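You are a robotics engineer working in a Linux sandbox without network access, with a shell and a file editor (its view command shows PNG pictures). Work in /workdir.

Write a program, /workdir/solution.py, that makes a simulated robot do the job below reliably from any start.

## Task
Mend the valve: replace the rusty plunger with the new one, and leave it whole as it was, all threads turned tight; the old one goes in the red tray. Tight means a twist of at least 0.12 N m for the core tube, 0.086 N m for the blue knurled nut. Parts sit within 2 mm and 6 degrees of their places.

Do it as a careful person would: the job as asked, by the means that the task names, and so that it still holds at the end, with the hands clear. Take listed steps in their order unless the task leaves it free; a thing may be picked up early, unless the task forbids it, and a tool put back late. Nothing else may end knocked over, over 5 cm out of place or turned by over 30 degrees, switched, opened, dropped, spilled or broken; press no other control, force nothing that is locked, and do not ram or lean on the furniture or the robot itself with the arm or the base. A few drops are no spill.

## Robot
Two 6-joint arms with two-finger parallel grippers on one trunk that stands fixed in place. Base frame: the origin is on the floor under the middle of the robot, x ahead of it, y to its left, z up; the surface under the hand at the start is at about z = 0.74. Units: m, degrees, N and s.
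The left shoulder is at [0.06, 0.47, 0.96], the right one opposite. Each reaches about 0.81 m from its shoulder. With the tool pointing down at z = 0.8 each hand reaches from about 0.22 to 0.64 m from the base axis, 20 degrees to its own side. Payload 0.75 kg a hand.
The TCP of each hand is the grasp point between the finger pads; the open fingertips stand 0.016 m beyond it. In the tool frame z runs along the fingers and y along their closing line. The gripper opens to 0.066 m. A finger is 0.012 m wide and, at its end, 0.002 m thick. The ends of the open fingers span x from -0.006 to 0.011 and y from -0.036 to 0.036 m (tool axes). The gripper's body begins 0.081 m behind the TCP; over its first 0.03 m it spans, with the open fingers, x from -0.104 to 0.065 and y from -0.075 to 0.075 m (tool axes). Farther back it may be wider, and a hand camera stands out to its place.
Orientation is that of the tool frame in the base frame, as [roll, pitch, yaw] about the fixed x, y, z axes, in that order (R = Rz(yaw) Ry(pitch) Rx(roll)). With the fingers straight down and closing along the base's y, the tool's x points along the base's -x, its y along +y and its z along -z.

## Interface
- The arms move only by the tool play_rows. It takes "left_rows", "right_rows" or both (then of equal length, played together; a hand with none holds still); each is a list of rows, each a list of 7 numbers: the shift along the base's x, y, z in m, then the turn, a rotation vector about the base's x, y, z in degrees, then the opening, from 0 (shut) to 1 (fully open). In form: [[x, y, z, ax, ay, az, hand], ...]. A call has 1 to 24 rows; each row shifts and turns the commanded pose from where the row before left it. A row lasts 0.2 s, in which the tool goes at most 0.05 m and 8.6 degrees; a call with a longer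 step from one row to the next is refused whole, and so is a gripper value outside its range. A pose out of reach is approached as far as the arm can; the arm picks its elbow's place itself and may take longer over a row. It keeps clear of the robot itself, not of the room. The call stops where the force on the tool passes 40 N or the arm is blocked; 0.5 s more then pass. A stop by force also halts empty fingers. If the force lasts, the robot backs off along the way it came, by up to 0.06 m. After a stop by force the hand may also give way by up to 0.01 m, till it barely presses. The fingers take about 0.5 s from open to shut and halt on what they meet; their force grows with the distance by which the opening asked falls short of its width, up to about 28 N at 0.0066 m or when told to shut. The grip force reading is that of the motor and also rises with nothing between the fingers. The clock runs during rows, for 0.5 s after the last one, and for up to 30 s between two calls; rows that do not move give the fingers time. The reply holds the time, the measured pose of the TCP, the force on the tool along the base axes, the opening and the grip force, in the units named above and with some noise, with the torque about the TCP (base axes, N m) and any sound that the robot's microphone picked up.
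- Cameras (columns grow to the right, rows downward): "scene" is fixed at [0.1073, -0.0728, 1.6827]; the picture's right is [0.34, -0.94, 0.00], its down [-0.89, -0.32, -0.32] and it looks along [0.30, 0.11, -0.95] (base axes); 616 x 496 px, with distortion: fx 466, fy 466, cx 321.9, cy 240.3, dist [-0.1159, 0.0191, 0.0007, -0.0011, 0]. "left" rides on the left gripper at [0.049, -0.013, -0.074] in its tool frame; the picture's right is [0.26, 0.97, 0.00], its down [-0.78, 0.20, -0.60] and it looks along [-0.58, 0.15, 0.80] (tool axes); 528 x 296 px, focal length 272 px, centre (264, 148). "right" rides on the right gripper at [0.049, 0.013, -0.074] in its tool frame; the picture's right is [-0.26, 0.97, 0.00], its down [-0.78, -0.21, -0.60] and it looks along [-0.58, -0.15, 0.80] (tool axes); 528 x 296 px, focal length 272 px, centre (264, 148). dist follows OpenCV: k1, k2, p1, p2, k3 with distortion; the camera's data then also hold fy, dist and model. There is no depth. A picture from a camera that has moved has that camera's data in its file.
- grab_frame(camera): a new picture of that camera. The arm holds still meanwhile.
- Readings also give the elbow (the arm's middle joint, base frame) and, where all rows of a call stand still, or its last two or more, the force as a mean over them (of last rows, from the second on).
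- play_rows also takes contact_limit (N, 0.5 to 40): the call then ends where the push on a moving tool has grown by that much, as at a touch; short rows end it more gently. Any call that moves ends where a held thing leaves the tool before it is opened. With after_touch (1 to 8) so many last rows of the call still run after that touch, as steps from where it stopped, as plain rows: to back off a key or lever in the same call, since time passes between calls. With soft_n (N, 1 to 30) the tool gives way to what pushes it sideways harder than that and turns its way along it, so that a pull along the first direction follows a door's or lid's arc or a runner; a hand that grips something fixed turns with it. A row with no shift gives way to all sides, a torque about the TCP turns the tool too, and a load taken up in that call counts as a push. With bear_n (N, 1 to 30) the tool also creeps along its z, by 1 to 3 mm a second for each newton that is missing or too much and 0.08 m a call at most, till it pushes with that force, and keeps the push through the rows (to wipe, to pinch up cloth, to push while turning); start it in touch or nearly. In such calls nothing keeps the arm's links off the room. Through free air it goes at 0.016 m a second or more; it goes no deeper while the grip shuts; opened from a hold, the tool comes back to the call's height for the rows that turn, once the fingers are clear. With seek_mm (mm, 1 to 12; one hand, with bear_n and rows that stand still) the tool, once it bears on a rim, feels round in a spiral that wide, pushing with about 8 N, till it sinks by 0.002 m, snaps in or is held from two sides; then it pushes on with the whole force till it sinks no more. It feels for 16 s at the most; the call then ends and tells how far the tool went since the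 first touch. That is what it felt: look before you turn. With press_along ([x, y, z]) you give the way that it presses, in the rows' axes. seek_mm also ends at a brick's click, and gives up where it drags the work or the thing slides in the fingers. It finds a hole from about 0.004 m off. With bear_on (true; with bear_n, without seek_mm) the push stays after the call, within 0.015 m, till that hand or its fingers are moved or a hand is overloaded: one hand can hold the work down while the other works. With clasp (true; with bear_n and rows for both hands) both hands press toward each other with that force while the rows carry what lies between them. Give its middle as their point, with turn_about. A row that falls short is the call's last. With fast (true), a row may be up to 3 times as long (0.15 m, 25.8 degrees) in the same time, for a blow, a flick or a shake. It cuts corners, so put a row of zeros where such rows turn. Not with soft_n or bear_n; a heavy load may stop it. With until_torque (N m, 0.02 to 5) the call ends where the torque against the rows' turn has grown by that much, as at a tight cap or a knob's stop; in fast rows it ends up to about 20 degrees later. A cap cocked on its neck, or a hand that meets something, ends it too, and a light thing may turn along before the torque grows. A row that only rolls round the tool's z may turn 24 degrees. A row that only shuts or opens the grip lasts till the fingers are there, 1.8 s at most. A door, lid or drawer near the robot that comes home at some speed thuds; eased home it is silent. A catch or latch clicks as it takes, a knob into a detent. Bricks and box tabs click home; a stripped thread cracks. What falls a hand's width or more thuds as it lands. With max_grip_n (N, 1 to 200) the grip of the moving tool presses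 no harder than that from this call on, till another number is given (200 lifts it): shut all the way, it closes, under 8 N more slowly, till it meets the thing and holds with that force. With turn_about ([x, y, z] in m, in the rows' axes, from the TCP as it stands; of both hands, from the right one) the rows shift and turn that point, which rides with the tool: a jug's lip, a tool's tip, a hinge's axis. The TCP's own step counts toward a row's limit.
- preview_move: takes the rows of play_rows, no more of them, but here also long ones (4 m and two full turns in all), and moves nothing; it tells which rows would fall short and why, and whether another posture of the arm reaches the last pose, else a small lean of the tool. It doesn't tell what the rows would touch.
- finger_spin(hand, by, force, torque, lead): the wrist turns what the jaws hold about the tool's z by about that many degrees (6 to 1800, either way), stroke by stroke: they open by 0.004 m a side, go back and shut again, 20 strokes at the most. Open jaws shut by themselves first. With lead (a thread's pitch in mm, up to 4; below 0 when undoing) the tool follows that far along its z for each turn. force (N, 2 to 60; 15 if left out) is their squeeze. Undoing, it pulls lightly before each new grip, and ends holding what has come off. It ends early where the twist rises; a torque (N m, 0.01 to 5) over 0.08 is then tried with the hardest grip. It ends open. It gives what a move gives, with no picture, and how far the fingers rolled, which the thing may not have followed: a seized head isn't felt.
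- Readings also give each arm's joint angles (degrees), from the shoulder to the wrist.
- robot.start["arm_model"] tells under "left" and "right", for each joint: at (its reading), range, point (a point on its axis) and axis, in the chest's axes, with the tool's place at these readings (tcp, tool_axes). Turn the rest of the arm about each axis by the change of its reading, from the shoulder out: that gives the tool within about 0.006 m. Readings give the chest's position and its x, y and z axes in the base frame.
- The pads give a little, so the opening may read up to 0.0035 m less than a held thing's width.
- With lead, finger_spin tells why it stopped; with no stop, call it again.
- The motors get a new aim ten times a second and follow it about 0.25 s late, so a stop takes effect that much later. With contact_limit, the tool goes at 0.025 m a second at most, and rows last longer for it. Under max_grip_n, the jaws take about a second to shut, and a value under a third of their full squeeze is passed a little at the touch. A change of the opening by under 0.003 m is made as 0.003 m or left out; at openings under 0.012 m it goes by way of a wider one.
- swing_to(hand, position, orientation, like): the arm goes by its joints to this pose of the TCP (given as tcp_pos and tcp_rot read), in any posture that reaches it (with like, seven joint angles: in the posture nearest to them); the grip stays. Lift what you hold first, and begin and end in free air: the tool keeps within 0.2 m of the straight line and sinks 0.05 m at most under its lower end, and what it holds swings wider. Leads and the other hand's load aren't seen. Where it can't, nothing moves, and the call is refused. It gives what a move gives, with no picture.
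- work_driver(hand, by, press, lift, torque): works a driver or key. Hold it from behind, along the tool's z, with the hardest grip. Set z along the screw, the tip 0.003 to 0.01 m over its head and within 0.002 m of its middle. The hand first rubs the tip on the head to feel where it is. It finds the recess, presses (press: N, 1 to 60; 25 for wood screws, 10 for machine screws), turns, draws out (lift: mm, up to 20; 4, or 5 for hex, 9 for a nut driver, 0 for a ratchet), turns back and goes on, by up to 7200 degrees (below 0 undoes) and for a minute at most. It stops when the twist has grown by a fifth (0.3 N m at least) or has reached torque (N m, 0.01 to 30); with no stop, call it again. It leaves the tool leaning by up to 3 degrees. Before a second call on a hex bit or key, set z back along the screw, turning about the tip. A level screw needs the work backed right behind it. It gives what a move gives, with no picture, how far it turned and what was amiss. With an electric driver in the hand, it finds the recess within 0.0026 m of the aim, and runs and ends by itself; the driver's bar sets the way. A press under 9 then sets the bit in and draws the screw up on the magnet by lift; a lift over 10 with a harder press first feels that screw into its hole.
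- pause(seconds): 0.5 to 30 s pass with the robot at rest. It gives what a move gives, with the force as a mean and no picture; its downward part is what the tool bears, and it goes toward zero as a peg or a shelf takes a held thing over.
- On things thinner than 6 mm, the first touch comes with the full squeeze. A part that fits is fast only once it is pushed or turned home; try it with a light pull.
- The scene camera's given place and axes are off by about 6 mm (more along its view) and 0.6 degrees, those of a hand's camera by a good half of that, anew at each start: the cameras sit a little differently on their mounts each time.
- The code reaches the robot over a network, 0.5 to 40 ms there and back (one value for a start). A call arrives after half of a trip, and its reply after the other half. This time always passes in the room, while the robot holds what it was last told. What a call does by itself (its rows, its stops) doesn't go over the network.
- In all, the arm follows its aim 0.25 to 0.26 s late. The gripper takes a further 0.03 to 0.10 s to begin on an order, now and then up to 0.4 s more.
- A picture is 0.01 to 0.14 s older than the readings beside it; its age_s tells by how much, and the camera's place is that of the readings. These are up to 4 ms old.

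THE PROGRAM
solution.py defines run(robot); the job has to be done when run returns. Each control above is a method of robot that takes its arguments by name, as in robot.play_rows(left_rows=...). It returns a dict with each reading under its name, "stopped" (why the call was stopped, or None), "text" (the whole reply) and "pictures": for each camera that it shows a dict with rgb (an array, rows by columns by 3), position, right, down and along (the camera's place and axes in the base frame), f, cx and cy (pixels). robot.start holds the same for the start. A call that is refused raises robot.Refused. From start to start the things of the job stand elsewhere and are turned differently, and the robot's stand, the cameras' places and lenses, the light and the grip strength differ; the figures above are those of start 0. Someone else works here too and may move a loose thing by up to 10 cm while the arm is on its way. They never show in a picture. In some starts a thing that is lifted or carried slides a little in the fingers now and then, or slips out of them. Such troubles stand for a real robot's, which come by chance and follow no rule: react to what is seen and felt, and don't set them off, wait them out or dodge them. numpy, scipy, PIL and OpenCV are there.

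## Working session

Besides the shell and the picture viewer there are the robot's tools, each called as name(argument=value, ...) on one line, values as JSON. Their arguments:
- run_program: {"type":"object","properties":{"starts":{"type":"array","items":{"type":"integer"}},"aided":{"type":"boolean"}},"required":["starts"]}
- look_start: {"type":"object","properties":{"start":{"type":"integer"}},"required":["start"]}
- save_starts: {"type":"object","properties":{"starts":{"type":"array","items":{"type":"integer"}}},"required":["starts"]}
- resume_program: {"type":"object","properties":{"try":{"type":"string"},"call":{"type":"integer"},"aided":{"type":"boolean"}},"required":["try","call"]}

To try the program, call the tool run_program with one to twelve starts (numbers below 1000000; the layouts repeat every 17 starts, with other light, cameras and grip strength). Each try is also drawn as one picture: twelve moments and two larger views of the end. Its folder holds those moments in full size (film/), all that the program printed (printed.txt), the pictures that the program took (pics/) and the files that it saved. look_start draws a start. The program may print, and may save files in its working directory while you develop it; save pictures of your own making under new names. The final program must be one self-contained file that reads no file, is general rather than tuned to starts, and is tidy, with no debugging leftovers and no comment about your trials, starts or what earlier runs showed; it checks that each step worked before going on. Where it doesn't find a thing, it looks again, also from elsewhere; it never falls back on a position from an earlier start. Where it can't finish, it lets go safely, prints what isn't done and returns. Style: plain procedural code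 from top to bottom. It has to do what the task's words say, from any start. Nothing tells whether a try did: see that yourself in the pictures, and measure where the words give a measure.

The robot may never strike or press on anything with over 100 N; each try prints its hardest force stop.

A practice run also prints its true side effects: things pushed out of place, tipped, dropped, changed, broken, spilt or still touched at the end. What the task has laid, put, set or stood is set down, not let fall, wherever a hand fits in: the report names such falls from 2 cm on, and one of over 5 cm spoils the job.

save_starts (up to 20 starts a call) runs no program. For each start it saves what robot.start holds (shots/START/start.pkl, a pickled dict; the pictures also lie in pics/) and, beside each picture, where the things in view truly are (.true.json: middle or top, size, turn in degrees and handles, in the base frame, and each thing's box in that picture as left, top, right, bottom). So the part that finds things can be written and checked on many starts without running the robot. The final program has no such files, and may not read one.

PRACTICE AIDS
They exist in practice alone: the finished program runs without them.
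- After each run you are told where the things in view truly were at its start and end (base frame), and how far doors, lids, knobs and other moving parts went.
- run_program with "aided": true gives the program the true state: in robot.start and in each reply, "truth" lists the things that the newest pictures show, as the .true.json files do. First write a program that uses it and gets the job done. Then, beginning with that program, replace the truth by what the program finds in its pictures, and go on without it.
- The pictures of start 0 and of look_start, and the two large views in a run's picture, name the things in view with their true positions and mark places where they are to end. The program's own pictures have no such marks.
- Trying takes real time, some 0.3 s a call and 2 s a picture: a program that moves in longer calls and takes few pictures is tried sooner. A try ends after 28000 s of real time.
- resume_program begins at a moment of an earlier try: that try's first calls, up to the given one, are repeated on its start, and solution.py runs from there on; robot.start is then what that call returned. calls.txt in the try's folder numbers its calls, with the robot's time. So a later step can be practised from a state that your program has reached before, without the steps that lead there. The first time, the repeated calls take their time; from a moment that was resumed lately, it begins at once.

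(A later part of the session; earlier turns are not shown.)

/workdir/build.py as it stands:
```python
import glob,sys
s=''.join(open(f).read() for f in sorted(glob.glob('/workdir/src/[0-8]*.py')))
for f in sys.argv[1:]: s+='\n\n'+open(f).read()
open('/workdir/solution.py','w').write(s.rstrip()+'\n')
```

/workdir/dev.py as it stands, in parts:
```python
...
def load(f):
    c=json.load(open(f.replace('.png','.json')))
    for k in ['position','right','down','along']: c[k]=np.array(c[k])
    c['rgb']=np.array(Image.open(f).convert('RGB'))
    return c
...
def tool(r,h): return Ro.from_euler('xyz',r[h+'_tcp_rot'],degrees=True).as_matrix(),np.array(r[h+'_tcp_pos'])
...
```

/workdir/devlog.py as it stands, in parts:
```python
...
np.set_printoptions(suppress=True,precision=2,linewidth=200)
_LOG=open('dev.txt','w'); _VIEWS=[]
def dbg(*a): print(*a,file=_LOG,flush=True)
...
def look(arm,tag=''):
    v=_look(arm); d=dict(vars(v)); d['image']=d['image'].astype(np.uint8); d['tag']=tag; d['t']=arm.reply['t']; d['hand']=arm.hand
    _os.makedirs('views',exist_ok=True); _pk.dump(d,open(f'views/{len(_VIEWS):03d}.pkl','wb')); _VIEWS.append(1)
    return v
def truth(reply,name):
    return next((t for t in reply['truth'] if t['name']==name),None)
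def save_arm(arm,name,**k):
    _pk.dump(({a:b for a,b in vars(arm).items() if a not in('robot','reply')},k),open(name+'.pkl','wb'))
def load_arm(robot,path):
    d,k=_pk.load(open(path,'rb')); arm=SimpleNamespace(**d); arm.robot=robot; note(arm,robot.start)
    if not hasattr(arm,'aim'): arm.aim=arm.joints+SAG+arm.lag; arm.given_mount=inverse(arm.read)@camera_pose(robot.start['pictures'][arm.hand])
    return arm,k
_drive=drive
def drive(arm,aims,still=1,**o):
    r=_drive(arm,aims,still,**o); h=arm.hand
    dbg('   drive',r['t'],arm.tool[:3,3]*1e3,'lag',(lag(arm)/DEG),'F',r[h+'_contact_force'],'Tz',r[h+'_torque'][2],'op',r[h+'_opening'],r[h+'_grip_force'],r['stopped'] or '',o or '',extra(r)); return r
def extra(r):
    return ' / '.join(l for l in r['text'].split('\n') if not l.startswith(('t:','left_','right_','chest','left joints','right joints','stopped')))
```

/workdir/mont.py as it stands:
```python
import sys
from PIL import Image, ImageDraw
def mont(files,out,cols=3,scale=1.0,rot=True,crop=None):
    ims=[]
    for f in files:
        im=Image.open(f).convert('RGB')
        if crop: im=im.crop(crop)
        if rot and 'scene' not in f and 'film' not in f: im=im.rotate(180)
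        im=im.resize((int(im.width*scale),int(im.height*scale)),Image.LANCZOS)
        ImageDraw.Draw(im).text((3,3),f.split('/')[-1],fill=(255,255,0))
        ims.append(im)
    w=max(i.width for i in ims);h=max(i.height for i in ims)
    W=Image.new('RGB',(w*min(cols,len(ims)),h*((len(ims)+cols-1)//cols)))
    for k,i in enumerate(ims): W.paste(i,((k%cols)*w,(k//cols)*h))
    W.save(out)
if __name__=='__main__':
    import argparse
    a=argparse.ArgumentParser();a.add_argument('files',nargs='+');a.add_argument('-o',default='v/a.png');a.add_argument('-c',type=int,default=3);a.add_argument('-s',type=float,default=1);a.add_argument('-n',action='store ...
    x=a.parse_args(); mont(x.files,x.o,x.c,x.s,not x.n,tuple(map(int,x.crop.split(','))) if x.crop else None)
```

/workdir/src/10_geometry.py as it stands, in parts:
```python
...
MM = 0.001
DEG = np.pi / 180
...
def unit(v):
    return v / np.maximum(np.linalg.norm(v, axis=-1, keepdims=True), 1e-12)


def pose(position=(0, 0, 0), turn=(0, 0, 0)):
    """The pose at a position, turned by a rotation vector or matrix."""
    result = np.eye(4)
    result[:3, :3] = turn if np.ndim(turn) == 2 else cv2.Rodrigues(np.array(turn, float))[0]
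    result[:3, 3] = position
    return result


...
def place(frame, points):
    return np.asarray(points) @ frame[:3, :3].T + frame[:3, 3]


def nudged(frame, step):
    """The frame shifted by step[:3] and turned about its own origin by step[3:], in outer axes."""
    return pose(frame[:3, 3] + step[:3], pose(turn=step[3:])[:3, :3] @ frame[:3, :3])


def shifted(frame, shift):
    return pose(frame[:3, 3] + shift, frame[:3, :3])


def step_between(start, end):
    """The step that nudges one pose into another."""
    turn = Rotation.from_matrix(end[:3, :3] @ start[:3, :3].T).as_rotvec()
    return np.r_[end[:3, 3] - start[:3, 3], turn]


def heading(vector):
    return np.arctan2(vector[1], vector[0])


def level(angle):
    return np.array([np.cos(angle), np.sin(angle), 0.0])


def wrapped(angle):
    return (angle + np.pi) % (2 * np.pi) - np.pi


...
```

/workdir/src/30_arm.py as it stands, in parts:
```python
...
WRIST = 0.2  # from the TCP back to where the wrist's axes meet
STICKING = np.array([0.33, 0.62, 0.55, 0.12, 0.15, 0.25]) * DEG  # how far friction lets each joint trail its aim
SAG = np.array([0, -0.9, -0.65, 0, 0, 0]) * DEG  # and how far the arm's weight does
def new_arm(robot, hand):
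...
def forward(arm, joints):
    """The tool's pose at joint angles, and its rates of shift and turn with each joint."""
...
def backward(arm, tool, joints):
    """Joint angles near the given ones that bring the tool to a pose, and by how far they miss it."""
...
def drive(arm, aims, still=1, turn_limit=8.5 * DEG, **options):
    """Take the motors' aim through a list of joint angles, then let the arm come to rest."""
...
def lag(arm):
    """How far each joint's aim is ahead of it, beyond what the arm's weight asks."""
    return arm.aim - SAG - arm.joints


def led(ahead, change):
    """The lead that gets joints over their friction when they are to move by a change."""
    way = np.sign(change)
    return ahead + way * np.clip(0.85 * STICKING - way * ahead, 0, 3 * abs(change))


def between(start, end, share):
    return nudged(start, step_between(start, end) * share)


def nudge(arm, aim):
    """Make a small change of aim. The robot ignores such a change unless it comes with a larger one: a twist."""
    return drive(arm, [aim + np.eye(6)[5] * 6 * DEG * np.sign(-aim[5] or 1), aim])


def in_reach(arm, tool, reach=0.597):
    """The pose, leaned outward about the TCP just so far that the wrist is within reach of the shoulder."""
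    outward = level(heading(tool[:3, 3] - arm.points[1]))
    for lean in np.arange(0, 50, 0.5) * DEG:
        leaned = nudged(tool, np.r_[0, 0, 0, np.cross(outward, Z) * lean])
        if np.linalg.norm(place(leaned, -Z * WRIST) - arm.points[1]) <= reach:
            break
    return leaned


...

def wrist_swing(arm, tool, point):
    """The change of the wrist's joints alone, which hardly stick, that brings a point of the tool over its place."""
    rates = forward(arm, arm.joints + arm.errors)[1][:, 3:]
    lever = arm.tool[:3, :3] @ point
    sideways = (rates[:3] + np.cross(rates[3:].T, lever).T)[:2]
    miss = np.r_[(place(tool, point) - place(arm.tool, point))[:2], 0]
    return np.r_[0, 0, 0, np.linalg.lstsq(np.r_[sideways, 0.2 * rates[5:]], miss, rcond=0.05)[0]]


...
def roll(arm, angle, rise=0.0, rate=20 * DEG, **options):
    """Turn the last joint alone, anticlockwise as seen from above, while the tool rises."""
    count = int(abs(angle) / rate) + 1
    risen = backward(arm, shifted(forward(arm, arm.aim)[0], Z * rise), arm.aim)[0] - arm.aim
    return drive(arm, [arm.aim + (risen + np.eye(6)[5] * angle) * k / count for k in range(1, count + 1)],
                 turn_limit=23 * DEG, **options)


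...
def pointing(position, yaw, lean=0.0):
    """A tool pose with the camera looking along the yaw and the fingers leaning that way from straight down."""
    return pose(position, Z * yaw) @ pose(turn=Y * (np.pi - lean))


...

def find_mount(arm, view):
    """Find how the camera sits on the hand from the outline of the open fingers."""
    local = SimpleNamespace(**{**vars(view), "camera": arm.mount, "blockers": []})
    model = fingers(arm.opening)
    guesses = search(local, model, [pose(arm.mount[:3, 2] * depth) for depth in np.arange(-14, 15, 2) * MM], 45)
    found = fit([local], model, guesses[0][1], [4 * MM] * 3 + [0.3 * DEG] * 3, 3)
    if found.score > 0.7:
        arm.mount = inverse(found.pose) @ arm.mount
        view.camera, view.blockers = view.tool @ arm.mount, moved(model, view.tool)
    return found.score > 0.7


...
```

```bash
cd /workdir; grep -v "   drive" runs/027_start1/dev.txt | cut -c1-200
```

```text
  q6 56 -0.97 0.06 [-6.6, 6.2, 12.0] [373.03 153.41 877.22] ([0.375, 0.155, 0.868], 140.0, 0) -88.0 
  q6 -28 -0.31 0.07 [-2.9, 4.7, 9.2] [375.05 155.4  876.22] ([0.375, 0.155, 0.868], 59.0, 0) -88.0 
  q6 -111 -0.6 0.11 [-1.2, 1.9, 6.9] [376.65 154.7  875.16] ([0.375, 0.155, 0.868], -23.0, 0) -88.0 
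  q6 -165 -0.8 0.09 [-0.2, 1.0, 5.1] [376.65 153.29 874.77] ([0.375, 0.155, 0.867], -77.0, 0) -88.0 
  q6 81 -0.64 0.09 [3.0, -3.6, -2.6] [375.19 155.01 875.2 ] ([0.375, 0.155, 0.867], -159.0, 0) -88.0 
  q6 -2 -0.52 0.09 [5.1, -3.5, -0.8] [375.17 154.21 875.01] ([0.375, 0.155, 0.867], 118.0, 0) -88.0 
  q6 -85 -0.51 0.08 [4.1, -3.4, -2.4] [374.57 154.11 874.4 ] ([0.375, 0.155, 0.866], 35.0, 0) -88.0 
  q6 -165 -0.22 0.04 [4.9, -3.8, -0.2] [374.48 154.92 873.99] ([0.375, 0.155, 0.866], -45.0, 0) -88.0 
  q6 82 -0.66 0.06 [2.7, -1.4, 8.1] [375.58 154.7  874.1 ] ([0.375, 0.155, 0.866], -128.0, 0) -88.0 
  q6 -2 -0.15 0.1 [3.8, -3.4, 5.1] [375.37 154.   874.01] ([0.375, 0.155, 0.865], 149.0, 0) -88.0 
  q6 -85 -0.06 0.07 [2.7, -1.3, 3.5] [374.57 154.12 873.62] ([0.375, 0.155, 0.865], 66.0, 0) -88.0 
  q6 -165 -0.24 0.08 [2.2, -0.6, -0.6] [374.37 154.82 873.21] ([0.375, 0.155, 0.865], -14.0, 0) -88.0 
  q6 83 -1.06 0.1 [2.7, -2.0, 0.1] [375.25 154.48 872.8 ] ([0.375, 0.155, 0.864], -97.0, 0) -88.0 
  q6 -1 -0.71 0.06 [2.0, -3.4, 0.3] [375.15 153.99 872.51] ([0.375, 0.155, 0.864], 180.0, 0) -88.0 
  q6 -83 -1.06 0.08 [1.9, -1.6, 0.1] [374.84 153.99 872.11] ([0.375, 0.155, 0.864], 97.0, 0) -88.0 
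  q6 -166 -0.38 0.04 [3.3, -2.5, 1.4] [374.75 154.5  871.8 ] ([0.375, 0.155, 0.863], 14.0, 0) -88.0 
  q6 82 -0.23 0.09 [-0.1, -0.4, 0.6] [374.74 153.99 872.3 ] ([0.375, 0.155, 0.863], -68.0, 0) -88.0 
  q6 -1 -0.37 0.1 [-0.3, 0.7, -0.6] [374.74 154.49 871.71] ([0.375, 0.155, 0.863], -151.0, 0) -88.0 
  q6 -84 -0.37 0.08 [0.8, -0.5, -0.9] [375.13 154.49 871.41] ([0.375, 0.155, 0.862], 126.0, 0) -88.0 
  q6 -166 0.13 0.06 [-0.4, 0.8, 0.1] [375.15 154.2  871.22] ([0.375, 0.155, 0.862], 44.0, 0) -88.0 
  q6 82 0.02 0.05 [0.1, -0.4, 0.7] [375.25 154.39 871.71] ([0.375, 0.155, 0.862], -38.0, 0) -88.0 
  q6 0 -0.41 0.09 [1.3, -1.3, 0.2] [375.14 154.19 871.52] ([0.375, 0.155, 0.861], -121.0, 0) -88.0 
  q6 -83 -0.56 0.08 [-1.4, 0.2, -0.8] [374.94 154.19 871.22] ([0.375, 0.155, 0.861], 156.0, 0) -88.0 
  q6 -165 -0.23 0.04 [-1.1, 2.1, -0.4] [374.74 154.4  871.21] ([0.375, 0.155, 0.861], 74.0, 0) -88.0 
  q6 135 -0.14 0.07 [1.3, 0.7, 0.3] [374.84 154.   871.62] ([0.375, 0.155, 0.86], 45.0, 0) -88.0 
  q6 105 -0.18 0.06 [-0.1, -0.1, -0.3] [374.64 154.   871.52] ([0.375, 0.155, 0.86], 15.0, 0) -88.0 
  q6 75 -0.22 0.08 [0.2, -0.1, 0.2] [374.44 154.1  871.41] ([0.375, 0.155, 0.86], -15.0, 0) -88.0 
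  q6 45 -0.16 0.1 [-1.0, 1.0, -0.5] [374.44 154.3  871.41] ([0.375, 0.155, 0.86], -46.0, 0) -88.0 
  q6 15 -0.02 0.08 [-0.6, 1.6, 0.3] [374.45 154.5  871.31] ([0.375, 0.155, 0.86], -76.0, 0) -88.0 
  q6 -15 -0.01 0.06 [-0.5, 1.6, 0.0] [374.55 154.7  871.2 ] ([0.375, 0.155, 0.86], -106.0, 0) -88.0 
  q6 -45 -0.33 0.11 [0.4, 0.1, -0.4] [374.74 154.8  871.11] ([0.375, 0.155, 0.86], -135.0, 0) -88.0 
  q6 -74 -0.58 0.1 [1.0, -1.4, 0.5] [375.04 154.79 871.01] ([0.375, 0.155, 0.86], -165.0, 0) -89.0 
  q6 -104 -0.77 0.32 [6.2, -3.6, -0.8] [379.86 157.25 871.14] ([0.375, 0.155, 0.86], -171.0, 0) -90.0 
  q6 -135 -0.27 0.19 [12.1, -9.5, -8.9] [387.46 154.59 873.64] ([0.375, 0.155, 0.86], -166.0, 0) -90.0 
  q6 -165 -0.08 0.07 [18.4, -16.9, -10.6] [388.19 145.38 874.95] ([0.375, 0.155, 0.86], -170.0, 0) -90.0 
  q6 -37 -0.16 0.07 [-1.3, 0.2, -0.8] [397.24 187.31 875.28] ([0.375, 0.155, 0.86], -170.0, 0) -91.0 stops so far: 8, the hardest at 56 N
  q6 -67 -0.34 0.06 [-1.2, 0.6, 0.5] [396.54 187.92 875.65] ([0.375, 0.155, 0.86], -170.0, 0) -91.0 stops so far: 8, the hardest at 56 N
  q6 -97 -0.58 0.05 [-0.2, 0.2, 0.0] [396.94 187.91 875.66] ([0.375, 0.155, 0.86], -170.0, 0) -91.0 stops so far: 8, the hardest at 56 N
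  q6 -127 -0.16 0.04 [-2.7, 1.7, 0.4] [396.44 187.22 875.36] ([0.375, 0.155, 0.86], -170.0, 0) -91.0 stops so far: 8, the hardest at 56 N
  q6 -157 -0.48 0.06 [1.7, -0.9, 0.0] [397.53 187.01 875.58] ([0.375, 0.155, 0.86], -170.0, 0) -91.0 stops so far: 8, the hardest at 56 N
  q6 -165 -0.39 0.06 [0.5, -2.6, 0.4] [397.83 187.2  875.58] ([0.375, 0.155, 0.86], -170.0, 0) -91.0 stops so far: 8, the hardest at 56 N
```

```bash
cd /workdir; grep -n "q6 -45 " -B1 runs/027_start1/dev.txt | cut -c1-100; cat > x4.py <<'E'
def tr(arm,name='blue knurled nut'):
    t=[t for t in arm.reply['truth'] if t['name']==name]; return t[0]['yaw'] if t else 999
def sweep(arm,step,n,limit=9):
    out=[]; p=arm.tool[:3,3]
    for i in range(n):
        r=roll(arm,step*DEG,still=3); d=np.linalg.norm(arm.tool[:2,3]-p[:2])*1e3; out.append(f"({arm.joints[5]/DEG:.1f} {lag(arm)[5]/DEG:.2f} {tr(arm):.0f} {tr(arm,'black coil'):.0f} T{r['left_torque'][2]:.2f} d{d:.1f}{extra(r)})")
        if abs(r['left_torque'][2])>limit or d>3: break
    dbg('SW',' '.join(out))
def run(robot):
    arm,k=load_arm(robot,'/workdir/runs/026_start1/a.pkl'); V=k['V']; P=V[:3,3]; look(arm); arm.aim=arm.joints+SAG
    sweep(arm,-2,40); sweep(arm,2,25)
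    for u in (.02,.05,.1,.15):
      for rate in (2,6):
        r=roll(arm,-(arm.joints[5]+92*DEG),rate=rate*DEG,until_torque=u); dbg('U',u,rate,arm.joints[5]/DEG,tr(arm),r['left_torque'][2],r['stopped'])
        roll(arm,-35*DEG-arm.joints[5])
E
python3 build.py devlog.py xc.py x4.py; grep -n " 13[89][0-9]\." runs/027_start1/calls.txt | head -30
```

```text
101-   drive 1394.4 [374.74 154.8  871.11] lag [ 0.04  0.09  0.02 -0.04 -0.23 -0.33] F [0.4, 0.1, -0
102:  q6 -45 -0.33 0.11 [0.4, 0.1, -0.4] [374.74 154.8  871.11] ([0.375, 0.155, 0.86], -135.0, 0) -8
1135:1135 1380.0 s play_rows
1136:1136 1384.1 s play_rows
1137:1137 1385.2 s play_rows
1138:1138 1385.2 s grab_frame
1139:1139 1386.5 s play_rows
1140:1140 1387.8 s play_rows
1141:1141 1389.2 s play_rows
1142:1142 1390.5 s play_rows
1143:1143 1391.8 s play_rows
1144:1144 1393.1 s play_rows
1145:1145 1394.4 s play_rows
1146:1146 1395.8 s play_rows
1147:1147 1397.1 s play_rows
1148:1148 1398.4 s play_rows
1149:1149 1399.7 s play_rows
```

resume_program(try="027_start1", call=1145, aided=true)

```text
start 1: the program ran to its end; ended at 1508 s after 65 calls; force stops 0; side effects: coil nut is still touched; picture: runs/028_start1/film.png
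truly, at the start (base frame, m): new plunger middle [0.475, 0.166, 0.763], turned -125.0 degrees; black coil middle [0.375, 0.151, 0.834], turned -90.0 degrees; core tube middle [0.375, 0.155, 0.83], turned -90.0 degrees; blue knurled nut middle [0.375, 0.155, 0.86], turned -90.0 degrees; reject tray top [0.449, 0.016, 0.744], turned -129.0 degrees; plunger holder middle [0.345, -0.035, 0.75], turned -90.0 degrees; red tray middle [0.449, 0.016, 0.752], turned -129.0 degrees; red lead middle [0.283, -0.311, 0.745]; blue lead middle [0.313, -0.323, 0.746]
truly, at the end (base frame, m): black coil middle [0.375, 0.151, 0.834], turned -90.0 degrees; core tube middle [0.375, 0.155, 0.83], turned -31.0 degrees; blue knurled nut middle [0.375, 0.155, 0.86], turned -150.0 degrees; rusty plunger middle [0.442, 0.032, 0.751], turned 52.0 degrees; reject tray top [0.446, 0.02, 0.744], turned -129.0 degrees; red tray middle [0.446, 0.02, 0.752], turned -129.0 degrees; plunger holder middle [0.345, -0.035, 0.75], turned -90.0 degrees; valve leaflet middle [0.673, 0.138, 0.873], turned -94.0 degrees; blue lead middle [0.313, -0.323, 0.746]; red lead middle [0.283, -0.311, 0.745]; blue plug middle [0.336, -0.373, 0.747], turned -90.0 degrees; red plug middle [0.336, -0.419, 0.747], turned -90.0 degrees
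```

```bash
cd /workdir; grep -v "   drive" runs/028_start1/dev.txt | cut -c1-1500
```

```text
SW (-46.6 -0.06 -137 -88 T0.05 d0.8) (-48.4 -0.22 -139 -88 T0.11 d0.7) (-50.7 0.08 -142 -88 T0.10 d0.7) (-52.6 -0.09 -143 -88 T0.07 d0.7) (-54.7 0.07 -146 -88 T0.08 d0.7) (-57.0 0.38 -148 -88 T0.07 d0.7) (-58.6 -0.10 -149 -88 T0.07 d0.7) (-60.5 -0.13 -151 -88 T0.16 d0.7) (-62.6 -0.02 -153 -88 T0.08 d0.7) (-64.5 -0.12 -155 -88 T0.14 d0.7) (-66.5 -0.15 -157 -88 T0.11 d0.7) (-68.8 0.14 -159 -88 T0.14 d0.7) (-70.3 -0.38 -161 -88 T0.20 d0.7) (-73.0 0.36 -163 -89 T0.05 d0.7) (-74.8 0.14 -165 -89 T0.09 d0.6) (-77.1 0.42 -167 -89 T0.14 d0.7) (-78.0 -0.69 -168 -89 T0.22 d0.6) (-80.3 -0.32 -170 -91 T0.24 d0.6) (-82.1 -0.61 -171 -91 T0.33 d0.8) (-84.4 -0.30 -171 -91 T0.27 d1.1) (-86.6 -0.10 -172 -91 T0.35 d1.5) (-87.9 -0.78 -172 -91 T0.40 d1.8) (-90.4 -0.27 -172 -91 T0.29 d2.2) (-92.0 -0.68 -172 -91 T0.30 d2.3) (-95.1 0.48 -172 -91 T0.09 d3.1)
SW (-93.7 1.04 -172 -91 T-0.11 d0.2) (-91.9 1.25 -172 -91 T-0.12 d0.9) (-89.9 1.24 -171 -91 T-0.14 d1.3) (-87.8 1.18 -170 -91 T-0.07 d1.3) (-85.8 1.12 -168 -91 T-0.11 d1.4) (-83.7 1.06 -166 -91 T-0.08 d1.4) (-81.8 1.10 -164 -91 T-0.08 d1.5) (-79.5 0.85 -161 -91 T-0.06 d1.5) (-77.9 1.20 -160 -91 T-0.14 d1.9) (-75.6 0.97 -159 -91 T-0.16 d2.2) (-73.6 0.94 -157 -91 T-0.16 d2.4) (-71.0 0.38 -155 -91 T-0.14 d2.4) (-70.0 1.36 -154 -91 T-0.17 d2.2) (-67.5 0.80 -151 -91 T-0.15 d2.3) (-65.5 0.84 -149 -91 T-0.16 d2.5) (-63.3 0.64 -147 -91 T-0.13 d2.5) (-61.4 0.69 -145 -91 T-0.12 d2.6) (-59.3 0.68 -143 -91 T-0.14 d2.7) (-57.4 0.74 -141 -91 T-0.10 d2.8) (-55.5 0.87 -139 -91 T-0.11 d2.9) (-53.7 1.03 -137 -91 T-0.16 d3.3)
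U 0.02 2 -63.72754089154437 -147.0 -0.05 stopped in row 7 (left hand): the torque grew by the amount asked; the commanded pose is now the measured one
U 0.02 6 -67.83279190763038 -149.0 -0.15 stopped in row 8 (left hand): the torque grew by the amount asked; the commanded pose is now the measured one
U 0.05 2 -70.50520581592274 -149.0 -0.13 stopped in row 19 (left hand): the torque grew by the amount asked; the commanded pose is now the measured one
U 0.05 6 -76.53271082160369 -152.0 -0.06 stopped in row 9 (left hand): the torque grew by the amount asked; the commanded pose is now the measured one
U 0.1 2 -90.7687406358381 -149.0 0.04 stopped in row 6 (left hand): the held thing left the tool; the commanded pose is now the measured one
U 0.1 6 -91.06039447916108 -150.0 0.09 None
U 0.15 2 -91.37584219959649 -150.0 0.05 None
U 0.15 6 -91.21462235817788 -150.0 0.04 None
```

```bash
cd /workdir; ls -l --time-style=full-iso runs/027_start1/solution.py runs/027_start1/film.png runs/027_start1/pics/* runs/027_start1/dev.txt | cut -c30-; cat > t7.py <<'E'
from dv import *
for s in range(17):
    d=pickle.load(open(f'shots/{s}/start.pkl','rb')); p=d['pictures']['scene']
    print(s,np.array(p['position']),np.array(p['along']),p['rgb'].shape[:2],round(p['f']),'L',np.array(d['left_tcp_pos']),'R',np.array(d['right_tcp_pos']))
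print({k:v for k,v in p.items() if k!='rgb'}); print(d.keys())
E
python3 t7.py; python3 mont.py $(for s in 2 5 7 9 12 14; do echo shots/$s/pics/000_scene.png; done) -c 3 -s 0.85
```

```text
25 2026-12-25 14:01:24.471624509 +0000 runs/027_start1/dev.txt
96 1970-01-01 00:00:00.000000000 +0000 runs/027_start1/film.png
02 1970-01-01 00:00:00.000000000 +0000 runs/027_start1/pics/1148_left.json
94 1970-01-01 00:00:00.000000000 +0000 runs/027_start1/pics/1148_left.png
02 1970-01-01 00:00:00.000000000 +0000 runs/027_start1/pics/1149_left.json
73 1970-01-01 00:00:00.000000000 +0000 runs/027_start1/pics/1149_left.png
97 1970-01-01 00:00:00.000000000 +0000 runs/027_start1/pics/1161_left.json
85 1970-01-01 00:00:00.000000000 +0000 runs/027_start1/pics/1161_left.png
00 1970-01-01 00:00:00.000000000 +0000 runs/027_start1/pics/1172_left.json
58 1970-01-01 00:00:00.000000000 +0000 runs/027_start1/pics/1172_left.png
00 1970-01-01 00:00:00.000000000 +0000 runs/027_start1/pics/1190_left.json
54 1970-01-01 00:00:00.000000000 +0000 runs/027_start1/pics/1190_left.png
02 1970-01-01 00:00:00.000000000 +0000 runs/027_start1/pics/1202_left.json
31 1970-01-01 00:00:00.000000000 +0000 runs/027_start1/pics/1202_left.png
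00 1970-01-01 00:00:00.000000000 +0000 runs/027_start1/pics/1212_left.json
56 1970-01-01 00:00:00.000000000 +0000 runs/027_start1/pics/1212_left.png
01 1970-01-01 00:00:00.000000000 +0000 runs/027_start1/pics/1221_left.json
67 1970-01-01 00:00:00.000000000 +0000 runs/027_start1/pics/1221_left.png
98 1970-01-01 00:00:00.000000000 +0000 runs/027_start1/pics/1252_left.json
28 1970-01-01 00:00:00.000000000 +0000 runs/027_start1/pics/1252_left.png
02 1970-01-01 00:00:00.000000000 +0000 runs/027_start1/pics/1277_left.json
24 1970-01-01 00:00:00.000000000 +0000 runs/027_start1/pics/1277_left.png
04 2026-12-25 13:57:44.707744478 +0000 runs/027_start1/solution.py
0 [ 0.11 -0.07  1.68] [ 0.3   0.11 -0.95] (496, 616) 466 L [0.4  0.28 1.06] R [ 0.34 -0.09  1.04]
1 [0.13 0.18 1.65] [ 0.29  0.   -0.96] (496, 616) 596 L [0.32 0.35 1.05] R [ 0.29 -0.01  1.04]
2 [-0.04 -0.52  1.79] [ 0.33  0.57 -0.75] (496, 616) 618 L [0.33 0.31 1.13] R [ 0.35 -0.02  1.01]
3 [-0.14 -0.27  1.35] [ 0.56  0.62 -0.54] (496, 616) 618 L [0.31 0.42 1.09] R [0.29 0.   1.01]
4 [0.1  0.26 1.65] [ 0.38 -0.1  -0.92] (496, 616) 618 L [0.41 0.36 1.04] R [ 0.35 -0.02  1.01]
5 [ 1.03 -0.6   1.48] [-0.58  0.65 -0.5 ] (496, 616) 618 L [0.35 0.38 1.13] R [ 0.29 -0.04  1.04]
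6 [0.33 0.66 1.45] [ 0.11 -0.75 -0.65] (496, 616) 614 L [0.36 0.21 1.01] R [ 0.34 -0.08  1.01]
7 [-0.19  0.48  1.4 ] [ 0.55 -0.63 -0.54] (496, 616) 618 L [0.37 0.19 1.01] R [ 0.33 -0.14  1.05]
8 [0.23 0.79 1.36] [ 0.2  -0.78 -0.59] (496, 616) 576 L [0.36 0.26 1.04] R [ 0.29 -0.    1.01]
9 [0.1  0.43 1.56] [ 0.34 -0.58 -0.74] (496, 616) 618 L [0.37 0.2  1.01] R [ 0.32 -0.15  1.01]
10 [ 0.28 -0.46  1.53] [ 0.1   0.68 -0.73] (496, 616) 516 L [0.41 0.4  1.04] R [ 0.29 -0.03  1.05]
11 [0.11 0.59 1.38] [ 0.44 -0.68 -0.58] (496, 616) 618 L [0.3  0.19 1.12] R [ 0.34 -0.08  1.01]
12 [0.3  0.87 1.33] [ 0.12 -0.84 -0.53] (496, 616) 575 L [0.36 0.39 1.06] R [0.29 0.02 1.01]
13 [-0.01  0.78  1.36] [ 0.54 -0.69 -0.49] (496, 616) 618 L [0.41 0.43 1.09] R [ 0.35 -0.04  1.03]
14 [-0.07  0.89  1.59] [ 0.36 -0.7  -0.61] (496, 616) 618 L [0.35 0.24 1.04] R [ 0.35 -0.05  1.01]
15 [-0.01 -0.62  1.79] [ 0.34  0.58 -0.74] (496, 616) 618 L [0.4  0.34 1.07] R [ 0.35 -0.07  1.01]
16 [-0.46  0.43  1.59] [ 0.77 -0.26 -0.59] (496, 616) 618 L [0.33 0.29 1.11] R [0.29 0.01 1.01]
{'position': array([-0.46,  0.43,  1.59]), 'right': array([-0.32, -0.95,  0.  ]), 'down': array([-0.55,  0.19, -0.81]), 'along': array([ 0.77, -0.26, -0.59]), 'f': 618.4, 'cx': 321.9, 'cy': 240.3, 'fy': 618.4, 'dist': array([-0.12,  0.02,  0.  , -0.  ,  0.  ]), 'model': 'radial', 'age_s': 0.109}
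dict_keys(['stopped', 'text', 't', 'left_tcp_pos', 'left_tcp_rot', 'left_contact_force', 'left_torque', 'left_opening', 'left_grip_force', 'left_joint angles', 'left_elbow', 'right_tcp_pos', 'right_tcp_rot', 'right_contact_force', 'right_torque', 'right_opening', 'right_grip_force', 'right_joint angles', 'right_elbow', 'chest position', 'chest axes', 'pictures', 'arm_model'])
```

View /workdir/v/a.png

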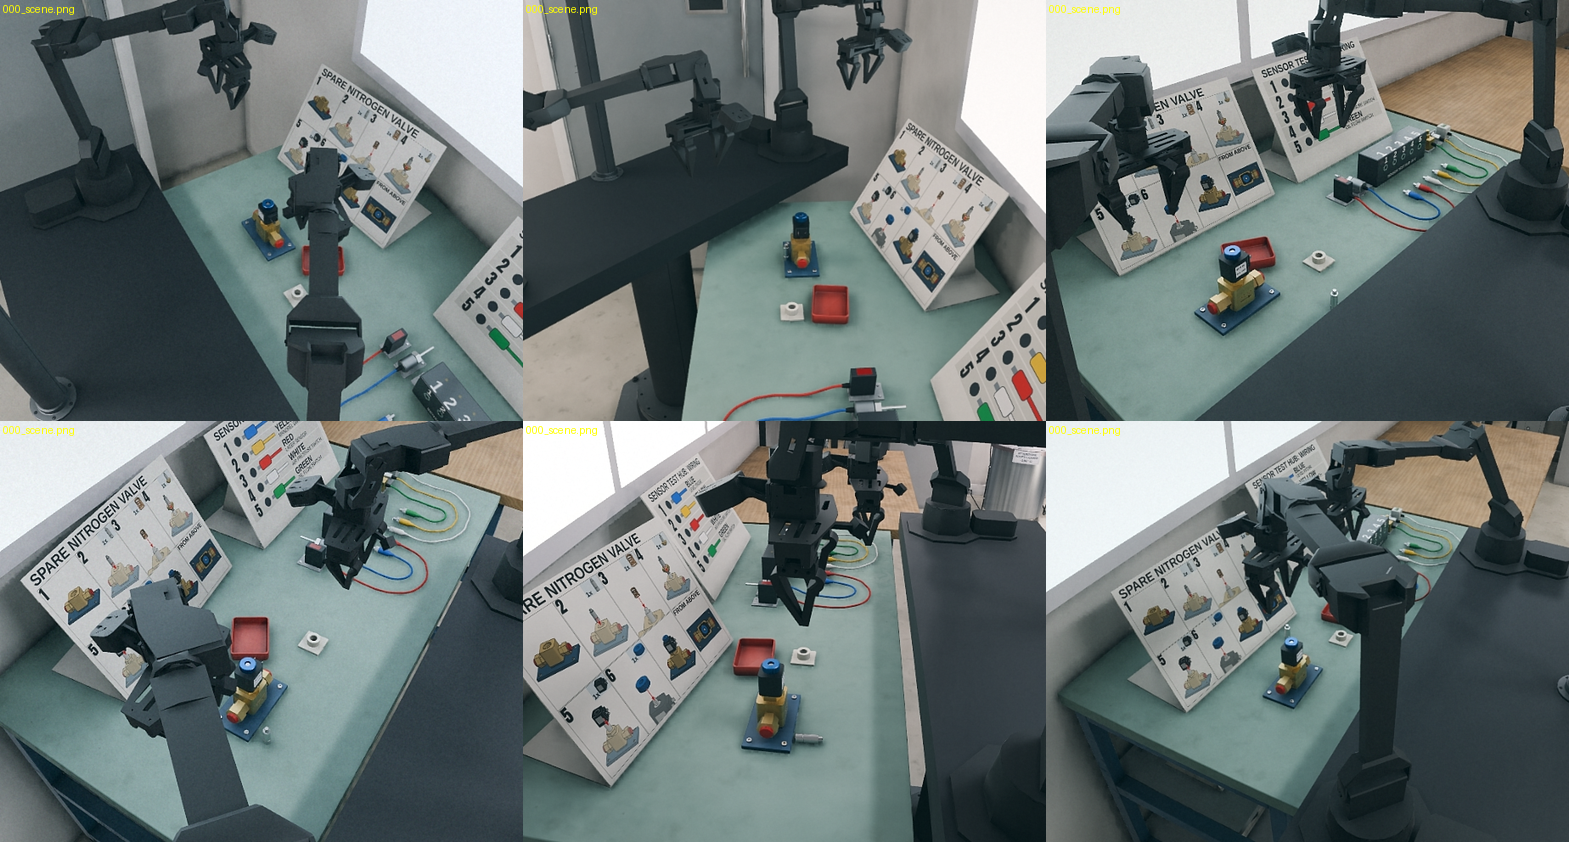

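```bash
cd /workdir; python3 - <<'E'
import pickle,numpy as np
np.set_printoptions(suppress=True,precision=3,linewidth=200)
d=pickle.load(open('shots/0/start.pkl','rb')); m=d['arm_model']['left']
for k,v in m.items(): print(k,np.array(v))
E
python3 mont.py shots/5/pics/000_scene.png shots/12/pics/000_scene.png shots/9/pics/000_scene.png shots/16/pics/000_scene.png -c 2 -s 1
```

```text
at [29.76  5.98  0.   83.3   0.1  91.95 29.6 ]
range [[-175.  175.]
 [-104.   70.]
 [   0.    0.]
 [   2.  178.]
 [-175.  175.]
 [-105.  126.]
 [-175.  175.]]
point [[ 0.06   0.47  -0.048]
 [ 0.06   0.47   0.   ]
 [ 0.06   0.47   0.   ]
 [ 0.139  0.425  0.292]
 [ 0.312  0.326  0.295]
 [ 0.399  0.276  0.296]
 [ 0.397  0.277  0.191]]
axis [[ 0.     0.    -1.   ]
 [ 0.496  0.868  0.   ]
 [ 0.     0.     0.   ]
 [ 0.496  0.868  0.   ]
 [-0.868  0.496 -0.013]
 [ 0.496  0.868 -0.002]
 [ 0.019 -0.009  1.   ]]
slides [False False False False False False False]
tcp [0.395 0.278 0.096]
tool_axes [[-1.     0.002  0.019]
 [ 0.002  1.     0.009]
 [-0.019  0.009 -1.   ]]
```

View /workdir/v/a.png

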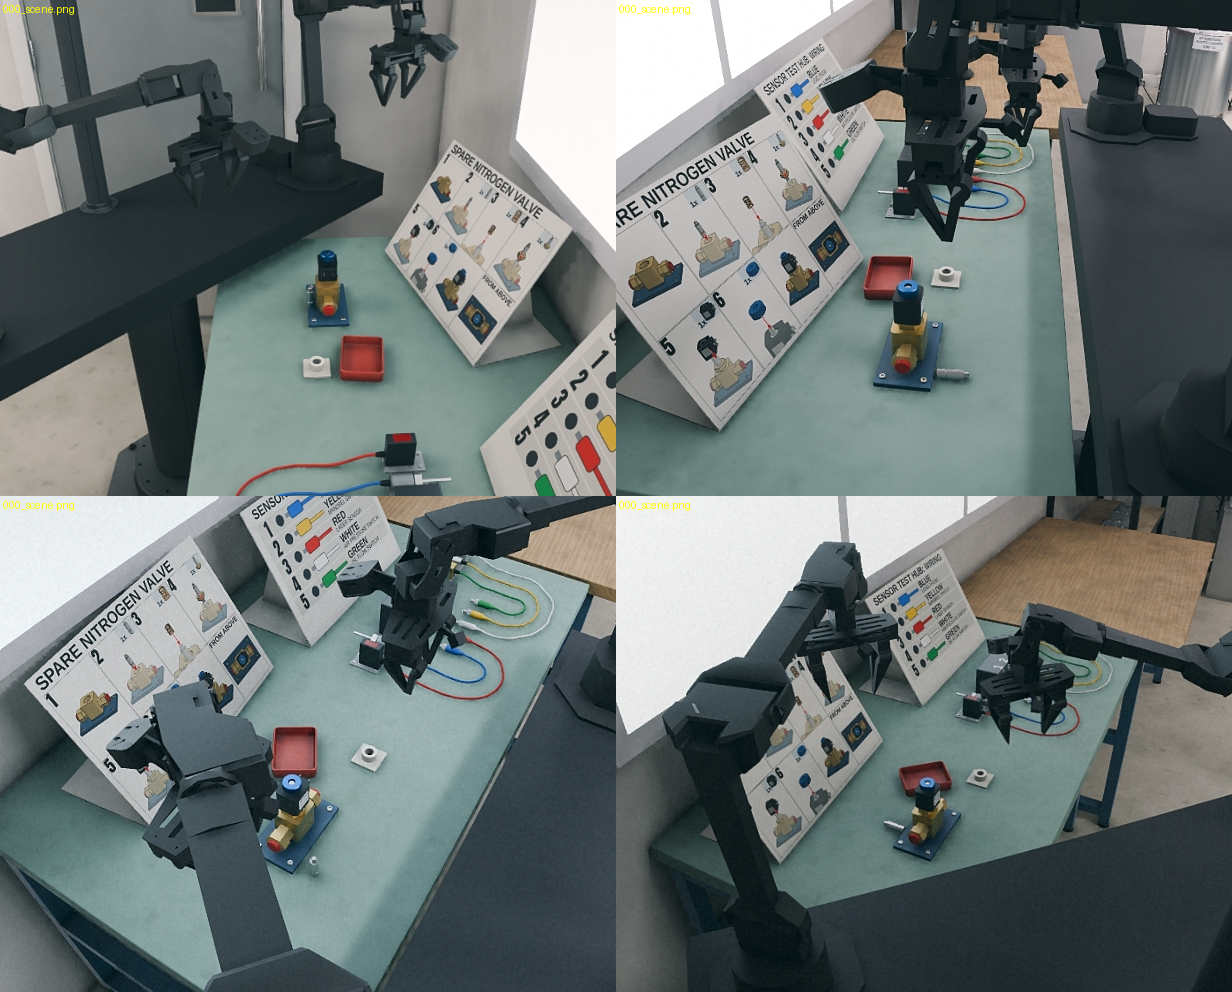

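```bash
cd /workdir; cat > t7.py <<'E'
from dv import *
def g(s,pts,z):
    p=pickle.load(open(f'shots/{s}/start.pkl','rb'))['pictures']['scene']
    K=np.array([[p['f'],0,p['cx']],[0,p['f'],p['cy']],[0,0,1]]); u=cv2.undistortPoints(np.array(pts,float)[:,None],K,p['dist'])[:,0]
    d=u[:,:1]*p['right']+u[:,1:]*p['down']+p['along']; return p['position']+d*(z-p['position'][2])/d[:,2:]
np.set_printoptions(precision=3)
for z in (.80,.833,.86):
    print(z,g(5,[(383,172),(0,338)],z)[:,:2].tolist(),g(12,[(1061-616,112),(1089-616,440)],z)[:,0],g(9,[(345,991-496),(550,700-496)],z)[:,0],g(16,[(1231-616,790-496),(830-616,900-496)],z)[:,0])
E
python3 t7.py
```

```text
0.8 [[0.1184915072859043, 0.6740152918228653], [0.044777934612885706, -0.35719267403399707]] [0.171 0.187] [0.215 0.147] [0.21  0.202]
0.833 [[0.162409827829605, 0.6124908484073627], [0.09225573408285159, -0.3689221761658058]] [0.179 0.194] [0.21  0.145] [0.182 0.174]
0.86 [[0.19834299918354215, 0.5621526674310421], [0.13110120637646028, -0.3785190415463766]] [0.185 0.2  ] [0.206 0.144] [0.159 0.152]
```

```bash
cd /workdir; python3 - <<'E'
s=open('src/30_arm.py').read()
a=s.index('def in_reach('); b=s.index('def wrist_swing(')
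s=s[:a]+'''def stretch(arm, tool):
    """How far the wrist is from the shoulder."""
    return np.linalg.norm(place(tool, -Z * WRIST) - arm.points[1])


def in_reach(arm, tool, point=np.zeros(3), reach=REACH):
    """The pose, leaned outward about a point of the tool just so far that the wrist is within reach."""
    pivot = place(tool, point)
    axis = np.cross(level(heading(pivot - arm.points[1])), Z)
    for lean in np.arange(0, 50, 0.5) * DEG:
        leaned = pose(pivot, axis * lean) @ pose(-pivot) @ tool
        if stretch(arm, leaned) <= reach:
            break
    return leaned


def posture(arm, tool):
    """The joint angles that give a true pose of the tool, and by how far they miss it."""
    joints = arm.joints + arm.errors
    for _ in range(2):
        sideways = forward(arm, joints)[0][:3, :3].T @ tool[:3, 0]
        joints[5] = wrapped(joints[5] - heading(sideways))
        joints, miss = backward(arm, tool, joints)
    return joints, miss


def move(arm, tool, speed=0.03, still=1, **options):
    """Go straight to a true pose of the tool; the speed is the way for each row."""
    joints, ahead, aims = arm.joints + arm.errors, lag(arm), []
    first, spin = joints[5], posture(arm, tool)[0][5] - joints[5]
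    unspun = tool @ pose(turn=Z * spin)
    step = step_between(arm.tool, unspun)
    count = int(max(np.linalg.norm(step[:3]) / speed, (np.linalg.norm(step[3:]) + abs(spin)) / (6 * DEG))) + 1
    for share in np.arange(1, count + 1) / count:
        before = joints
        joints = backward(arm, in_reach(arm, nudged(arm.tool, step * share), reach=0.604), np.r_[joints[:5], first])[0]
        joints[5] = first + spin * share
        ahead = led(ahead, joints - before)
        aims.append(joints - arm.errors + SAG + ahead)
    small = np.linalg.norm(step[:3]) < 3 * MM and count == 1
    reply = nudge(arm, aims[0]) if small else drive(arm, aims, still, **options)
    arm.aim = arm.joints + SAG + np.clip(lag(arm), -STICKING, STICKING)
    return reply


'''+s[b:]
a=s.index('def between('); b=s.index('def nudge(')
s=s[:a]+s[b:]
s=s.replace('''STICKING =''','''REACH = 0.597  # from the shoulder to the wrist, with the elbow still a little bent
STICKING =''',1)
s=s.replace('''def find_mount(''','''def eyeing(arm, point, yaw, distance):
    """A pose within reach from which the camera sees a point between the fingertips."""
    tool = pointing([0, 0, 0], yaw)
    seen = place(arm.mount, unit(np.array([0, -0.13, 1])) * distance)
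    return in_reach(arm, shifted(tool, point - place(tool, seen)), seen)


def find_mount(''')
open('src/30_arm.py','w').write(s)
E
cat > x6.py <<'E'
def run(robot):
    arm=new_arm(robot,'left'); other=new_arm(robot,'right')
    move(other,pointing([0.3,-0.33,1.06],0))
    S=arm.points[1]
    for b in (-45,-15,-70):
        move(arm,pointing([*(S+level(b*DEG)*.36)[:2],1.06],b*DEG)); v=look(arm,'high')
        if b==-45: dbg('mount',find_mount(arm,v))
    c=truth(robot.start,'core tube') or truth(arm.reply,'core tube'); P=np.array([*c['centre'][:2],.74]); out=heading(P-S)
    move(arm,eyeing(arm,P+Z*.06,out,.33)); look(arm,'cal')
    for yaw,dist in [(0,.24),(60,.19),(110,.2),(-55,.19),(-105,.2),(5,.17)]:
        move(arm,eyeing(arm,P+Z*.06,out+yaw*DEG,dist)); look(arm,'cal')
    for yaw in range(-150,151,60):
        move(arm,in_reach(arm,pointing(P+Z*.22,out+yaw*DEG))); look(arm,'pan')
    save_arm(arm,'a',truth=_TRUTH)
E
python3 - <<'E'
s=open('/workdir/devlog.py').read()
s=s.replace("_LOG=open('dev.txt','w'); _VIEWS=[]","_LOG=open('dev.txt','w'); _VIEWS=[]; _TRUTH={}")
s=s.replace("r=_drive(arm,aims,still,**o); h=arm.hand","r=_drive(arm,aims,still,**o); h=arm.hand; _TRUTH.update({t['name']:t for t in r.get('truth',[])})")
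open('/workdir/devlog.py','w').write(s)
E
python3 build.py devlog.py x6.py
```

```text
(no output)
```

run_program(starts=[0,2,5,7,9,12], aided=true)

```text
start 0: the program ran to its end; ended at 56 s after 35 calls; force stops 0; side effects: none; picture: runs/029_start0/film.png
truly, at the start (base frame, m): new plunger middle [0.305, -0.085, 0.763], turned 8.0 degrees; black coil middle [0.425, 0.101, 0.834], turned -90.0 degrees; core tube middle [0.425, 0.105, 0.83], turned -90.0 degrees; blue knurled nut middle [0.425, 0.105, 0.86], turned -90.0 degrees; reject tray top [0.524, 0.091, 0.744], turned 9.0 degrees; plunger holder middle [0.395, -0.085, 0.75], turned -90.0 degrees; red tray middle [0.524, 0.091, 0.752], turned 9.0 degrees; red lead middle [0.333, -0.361, 0.745]; blue lead middle [0.363, -0.373, 0.746]; blue plug middle [0.386, -0.423, 0.747], turned -90.0 degrees; valve leaflet middle [0.727, 0.028, 0.873], turned -96.0 degrees
truly, at the end (base frame, m): new plunger middle [0.305, -0.085, 0.763], turned 8.0 degrees; black coil middle [0.425, 0.101, 0.834], turned -90.0 degrees; core tube middle [0.425, 0.105, 0.83], turned -90.0 degrees; blue knurled nut middle [0.425, 0.105, 0.86], turned -90.0 degrees; reject tray top [0.524, 0.091, 0.744], turned 9.0 degrees; red tray middle [0.524, 0.091, 0.752], turned 9.0 degrees; plunger holder middle [0.395, -0.085, 0.75], turned -90.0 degrees; red lead middle [0.333, -0.361, 0.745]; blue lead middle [0.363, -0.373, 0.746]; blue plug middle [0.386, -0.423, 0.747], turned -90.0 degrees; valve leaflet middle [0.727, 0.028, 0.873], turned -96.0 degrees; red plug middle [0.386, -0.469, 0.747], turned -90.0 degrees

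start 2: the program ran to its end; ended at 57 s after 35 calls; force stops 0; side effects: none; picture: runs/029_start2/film.png
truly, at the start (base frame, m): black coil middle [0.375, 0.201, 0.834], turned -90.0 degrees; core tube middle [0.375, 0.205, 0.83], turned -90.0 degrees; blue knurled nut middle [0.375, 0.205, 0.86], turned -90.0 degrees; reject tray top [0.448, 0.064, 0.744], turned 149.0 degrees; plunger holder middle [0.345, 0.015, 0.75], turned -90.0 degrees; red tray middle [0.448, 0.064, 0.752], turned 149.0 degrees; red lead middle [0.283, -0.261, 0.745]; blue lead middle [0.313, -0.273, 0.746]; blue plug middle [0.336, -0.323, 0.747], turned -90.0 degrees; red plug middle [0.336, -0.369, 0.747], turned -90.0 degrees; valve leaflet middle [0.666, 0.244, 0.873], turned -81.0 degrees
truly, at the end (base frame, m): new plunger middle [0.322, -0.046, 0.763], turned 172.0 degrees; black coil middle [0.375, 0.201, 0.834], turned -90.0 degrees; core tube middle [0.375, 0.205, 0.83], turned -90.0 degrees; blue knurled nut middle [0.375, 0.205, 0.86], turned -90.0 degrees; reject tray top [0.448, 0.064, 0.744], turned 149.0 degrees; red tray middle [0.448, 0.064, 0.752], turned 149.0 degrees; plunger holder middle [0.345, 0.015, 0.75], turned -90.0 degrees; blue plug middle [0.336, -0.323, 0.747], turned -90.0 degrees; valve leaflet middle [0.666, 0.244, 0.873], turned -81.0 degrees; red plug middle [0.336, -0.369, 0.747], turned -90.0 degrees; blue lead middle [0.313, -0.273, 0.746]; red lead middle [0.283, -0.261, 0.745]

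start 5: the program ran to its end; ended at 56 s after 35 calls; force stops 0; side effects: none; picture: runs/029_start5/film.png
truly, at the start (base frame, m): new plunger middle [0.349, 0.132, 0.771], turned 75.0 degrees; black coil middle [0.37, 0.16, 0.834], turned -45.0 degrees; core tube middle [0.368, 0.163, 0.83], turned -45.0 degrees; blue knurled nut middle [0.368, 0.163, 0.86], turned -45.0 degrees; reject tray top [0.53, 0.074, 0.744], turned 128.0 degrees; plunger holder middle [0.481, 0.007, 0.75], turned -45.0 degrees; valve leaflet middle [0.558, 0.387, 0.873], turned -31.0 degrees; red tray middle [0.53, 0.074, 0.752], turned 128.0 degrees
truly, at the end (base frame, m): new plunger middle [0.349, 0.132, 0.771], turned 75.0 degrees; black coil middle [0.37, 0.16, 0.834], turned -45.0 degrees; core tube middle [0.368, 0.163, 0.83], turned -45.0 degrees; blue knurled nut middle [0.368, 0.163, 0.86], turned -45.0 degrees; reject tray top [0.53, 0.074, 0.744], turned 128.0 degrees; red tray middle [0.53, 0.074, 0.752], turned 128.0 degrees; plunger holder middle [0.481, 0.007, 0.75], turned -45.0 degrees; valve leaflet middle [0.558, 0.387, 0.873], turned -31.0 degrees

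start 7: the program ran to its end; ended at 55 s after 35 calls; force stops 0; side effects: none; picture: runs/029_start7/film.png
truly, at the start (base frame, m): new plunger middle [0.236, -0.053, 0.763], turned 177.0 degrees; black coil middle [0.375, 0.051, 0.834], turned -90.0 degrees; core tube middle [0.375, 0.055, 0.83], turned -90.0 degrees; blue knurled nut middle [0.375, 0.055, 0.86], turned -90.0 degrees; reject tray top [0.459, -0.047, 0.744], turned 59.0 degrees; plunger holder middle [0.345, -0.135, 0.75], turned -90.0 degrees; red tray middle [0.459, -0.047, 0.752], turned 59.0 degrees; red lead middle [0.283, -0.411, 0.745]; blue lead middle [0.313, -0.423, 0.746]; valve leaflet middle [0.697, -0.052, 0.873], turned -92.0 degrees
truly, at the end (base frame, m): new plunger middle [0.236, -0.053, 0.763], turned 177.0 degrees; black coil middle [0.375, 0.051, 0.834], turned -90.0 degrees; core tube middle [0.375, 0.055, 0.83], turned -90.0 degrees; blue knurled nut middle [0.375, 0.055, 0.86], turned -90.0 degrees; reject tray top [0.459, -0.047, 0.744], turned 59.0 degrees; red tray middle [0.459, -0.047, 0.752], turned 59.0 degrees; plunger holder middle [0.345, -0.135, 0.75], turned -90.0 degrees; red lead middle [0.283, -0.411, 0.745]; blue lead middle [0.313, -0.423, 0.746]; blue plug middle [0.336, -0.473, 0.747], turned -90.0 degrees; valve leaflet middle [0.697, -0.052, 0.873], turned -92.0 degrees; red plug middle [0.336, -0.519, 0.747], turned -90.0 degrees

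start 9: the program ran to its end; ended at 57 s after 35 calls; force stops 0; side effects: none; picture: runs/029_start9/film.png
truly, at the start (base frame, m): new plunger middle [0.358, 0.055, 0.763], turned -42.0 degrees; black coil middle [0.425, 0.001, 0.834], turned -90.0 degrees; core tube middle [0.425, 0.005, 0.83], turned -90.0 degrees; blue knurled nut middle [0.425, 0.005, 0.86], turned -90.0 degrees; reject tray top [0.508, -0.123, 0.744], turned 121.0 degrees; plunger holder middle [0.395, -0.185, 0.75], turned -90.0 degrees; red tray middle [0.508, -0.123, 0.752], turned 121.0 degrees; red lead middle [0.333, -0.461, 0.745]; blue lead middle [0.363, -0.473, 0.746]
truly, at the end (base frame, m): new plunger middle [0.358, 0.055, 0.763], turned -42.0 degrees; black coil middle [0.425, 0.001, 0.834], turned -90.0 degrees; core tube middle [0.425, 0.005, 0.83], turned -90.0 degrees; blue knurled nut middle [0.425, 0.005, 0.86], turned -90.0 degrees; red tray middle [0.508, -0.123, 0.752], turned 121.0 degrees; plunger holder middle [0.395, -0.185, 0.75], turned -90.0 degrees; red lead middle [0.333, -0.461, 0.745]; valve leaflet middle [0.739, -0.074, 0.873], turned -83.0 degrees; blue lead middle [0.363, -0.473, 0.746]; blue plug middle [0.386, -0.523, 0.747], turned -90.0 degrees; red plug middle [0.386, -0.569, 0.747], turned -90.0 degrees

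start 12: the program ran to its end; ended at 56 s after 35 calls; force stops 0; side effects: none; picture: runs/029_start12/film.png
truly, at the start (base frame, m): new plunger middle [0.358, 0.293, 0.747], turned -89.0 degrees; black coil middle [0.425, 0.251, 0.834], turned -90.0 degrees; core tube middle [0.425, 0.255, 0.83], turned -90.0 degrees; blue knurled nut middle [0.425, 0.255, 0.86], turned -90.0 degrees; reject tray top [0.491, 0.087, 0.744], turned 96.0 degrees; plunger holder middle [0.395, 0.065, 0.75], turned -90.0 degrees; red tray middle [0.491, 0.087, 0.752], turned 96.0 degrees; red lead middle [0.333, -0.211, 0.745]; blue lead middle [0.363, -0.223, 0.746]; blue plug middle [0.386, -0.273, 0.747], turned -90.0 degrees; red plug middle [0.386, -0.319, 0.747], turned -90.0 degrees; valve leaflet middle [0.69, 0.208, 0.873], turned -102.0 degrees
truly, at the end (base frame, m): new plunger middle [0.358, 0.293, 0.747], turned -89.0 degrees; black coil middle [0.425, 0.251, 0.834], turned -90.0 degrees; core tube middle [0.425, 0.255, 0.83], turned -90.0 degrees; blue knurled nut middle [0.425, 0.255, 0.86], turned -90.0 degrees; reject tray top [0.491, 0.087, 0.744], turned 96.0 degrees; red tray middle [0.491, 0.087, 0.752], turned 96.0 degrees; plunger holder middle [0.395, 0.065, 0.75], turned -90.0 degrees; valve leaflet middle [0.69, 0.208, 0.873], turned -102.0 degrees; red plug middle [0.386, -0.319, 0.747], turned -90.0 degrees; blue plug middle [0.386, -0.273, 0.747], turned -90.0 degrees; blue lead middle [0.363, -0.223, 0.746]; red lead middle [0.333, -0.211, 0.745]
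```

```bash
cd /workdir; ls runs | tail -6; python3 mont.py runs/029_start5/pics/*left.png -c 4 -s 0.75
```

```text
029_start0
029_start12
029_start2
029_start5
029_start7
029_start9
```

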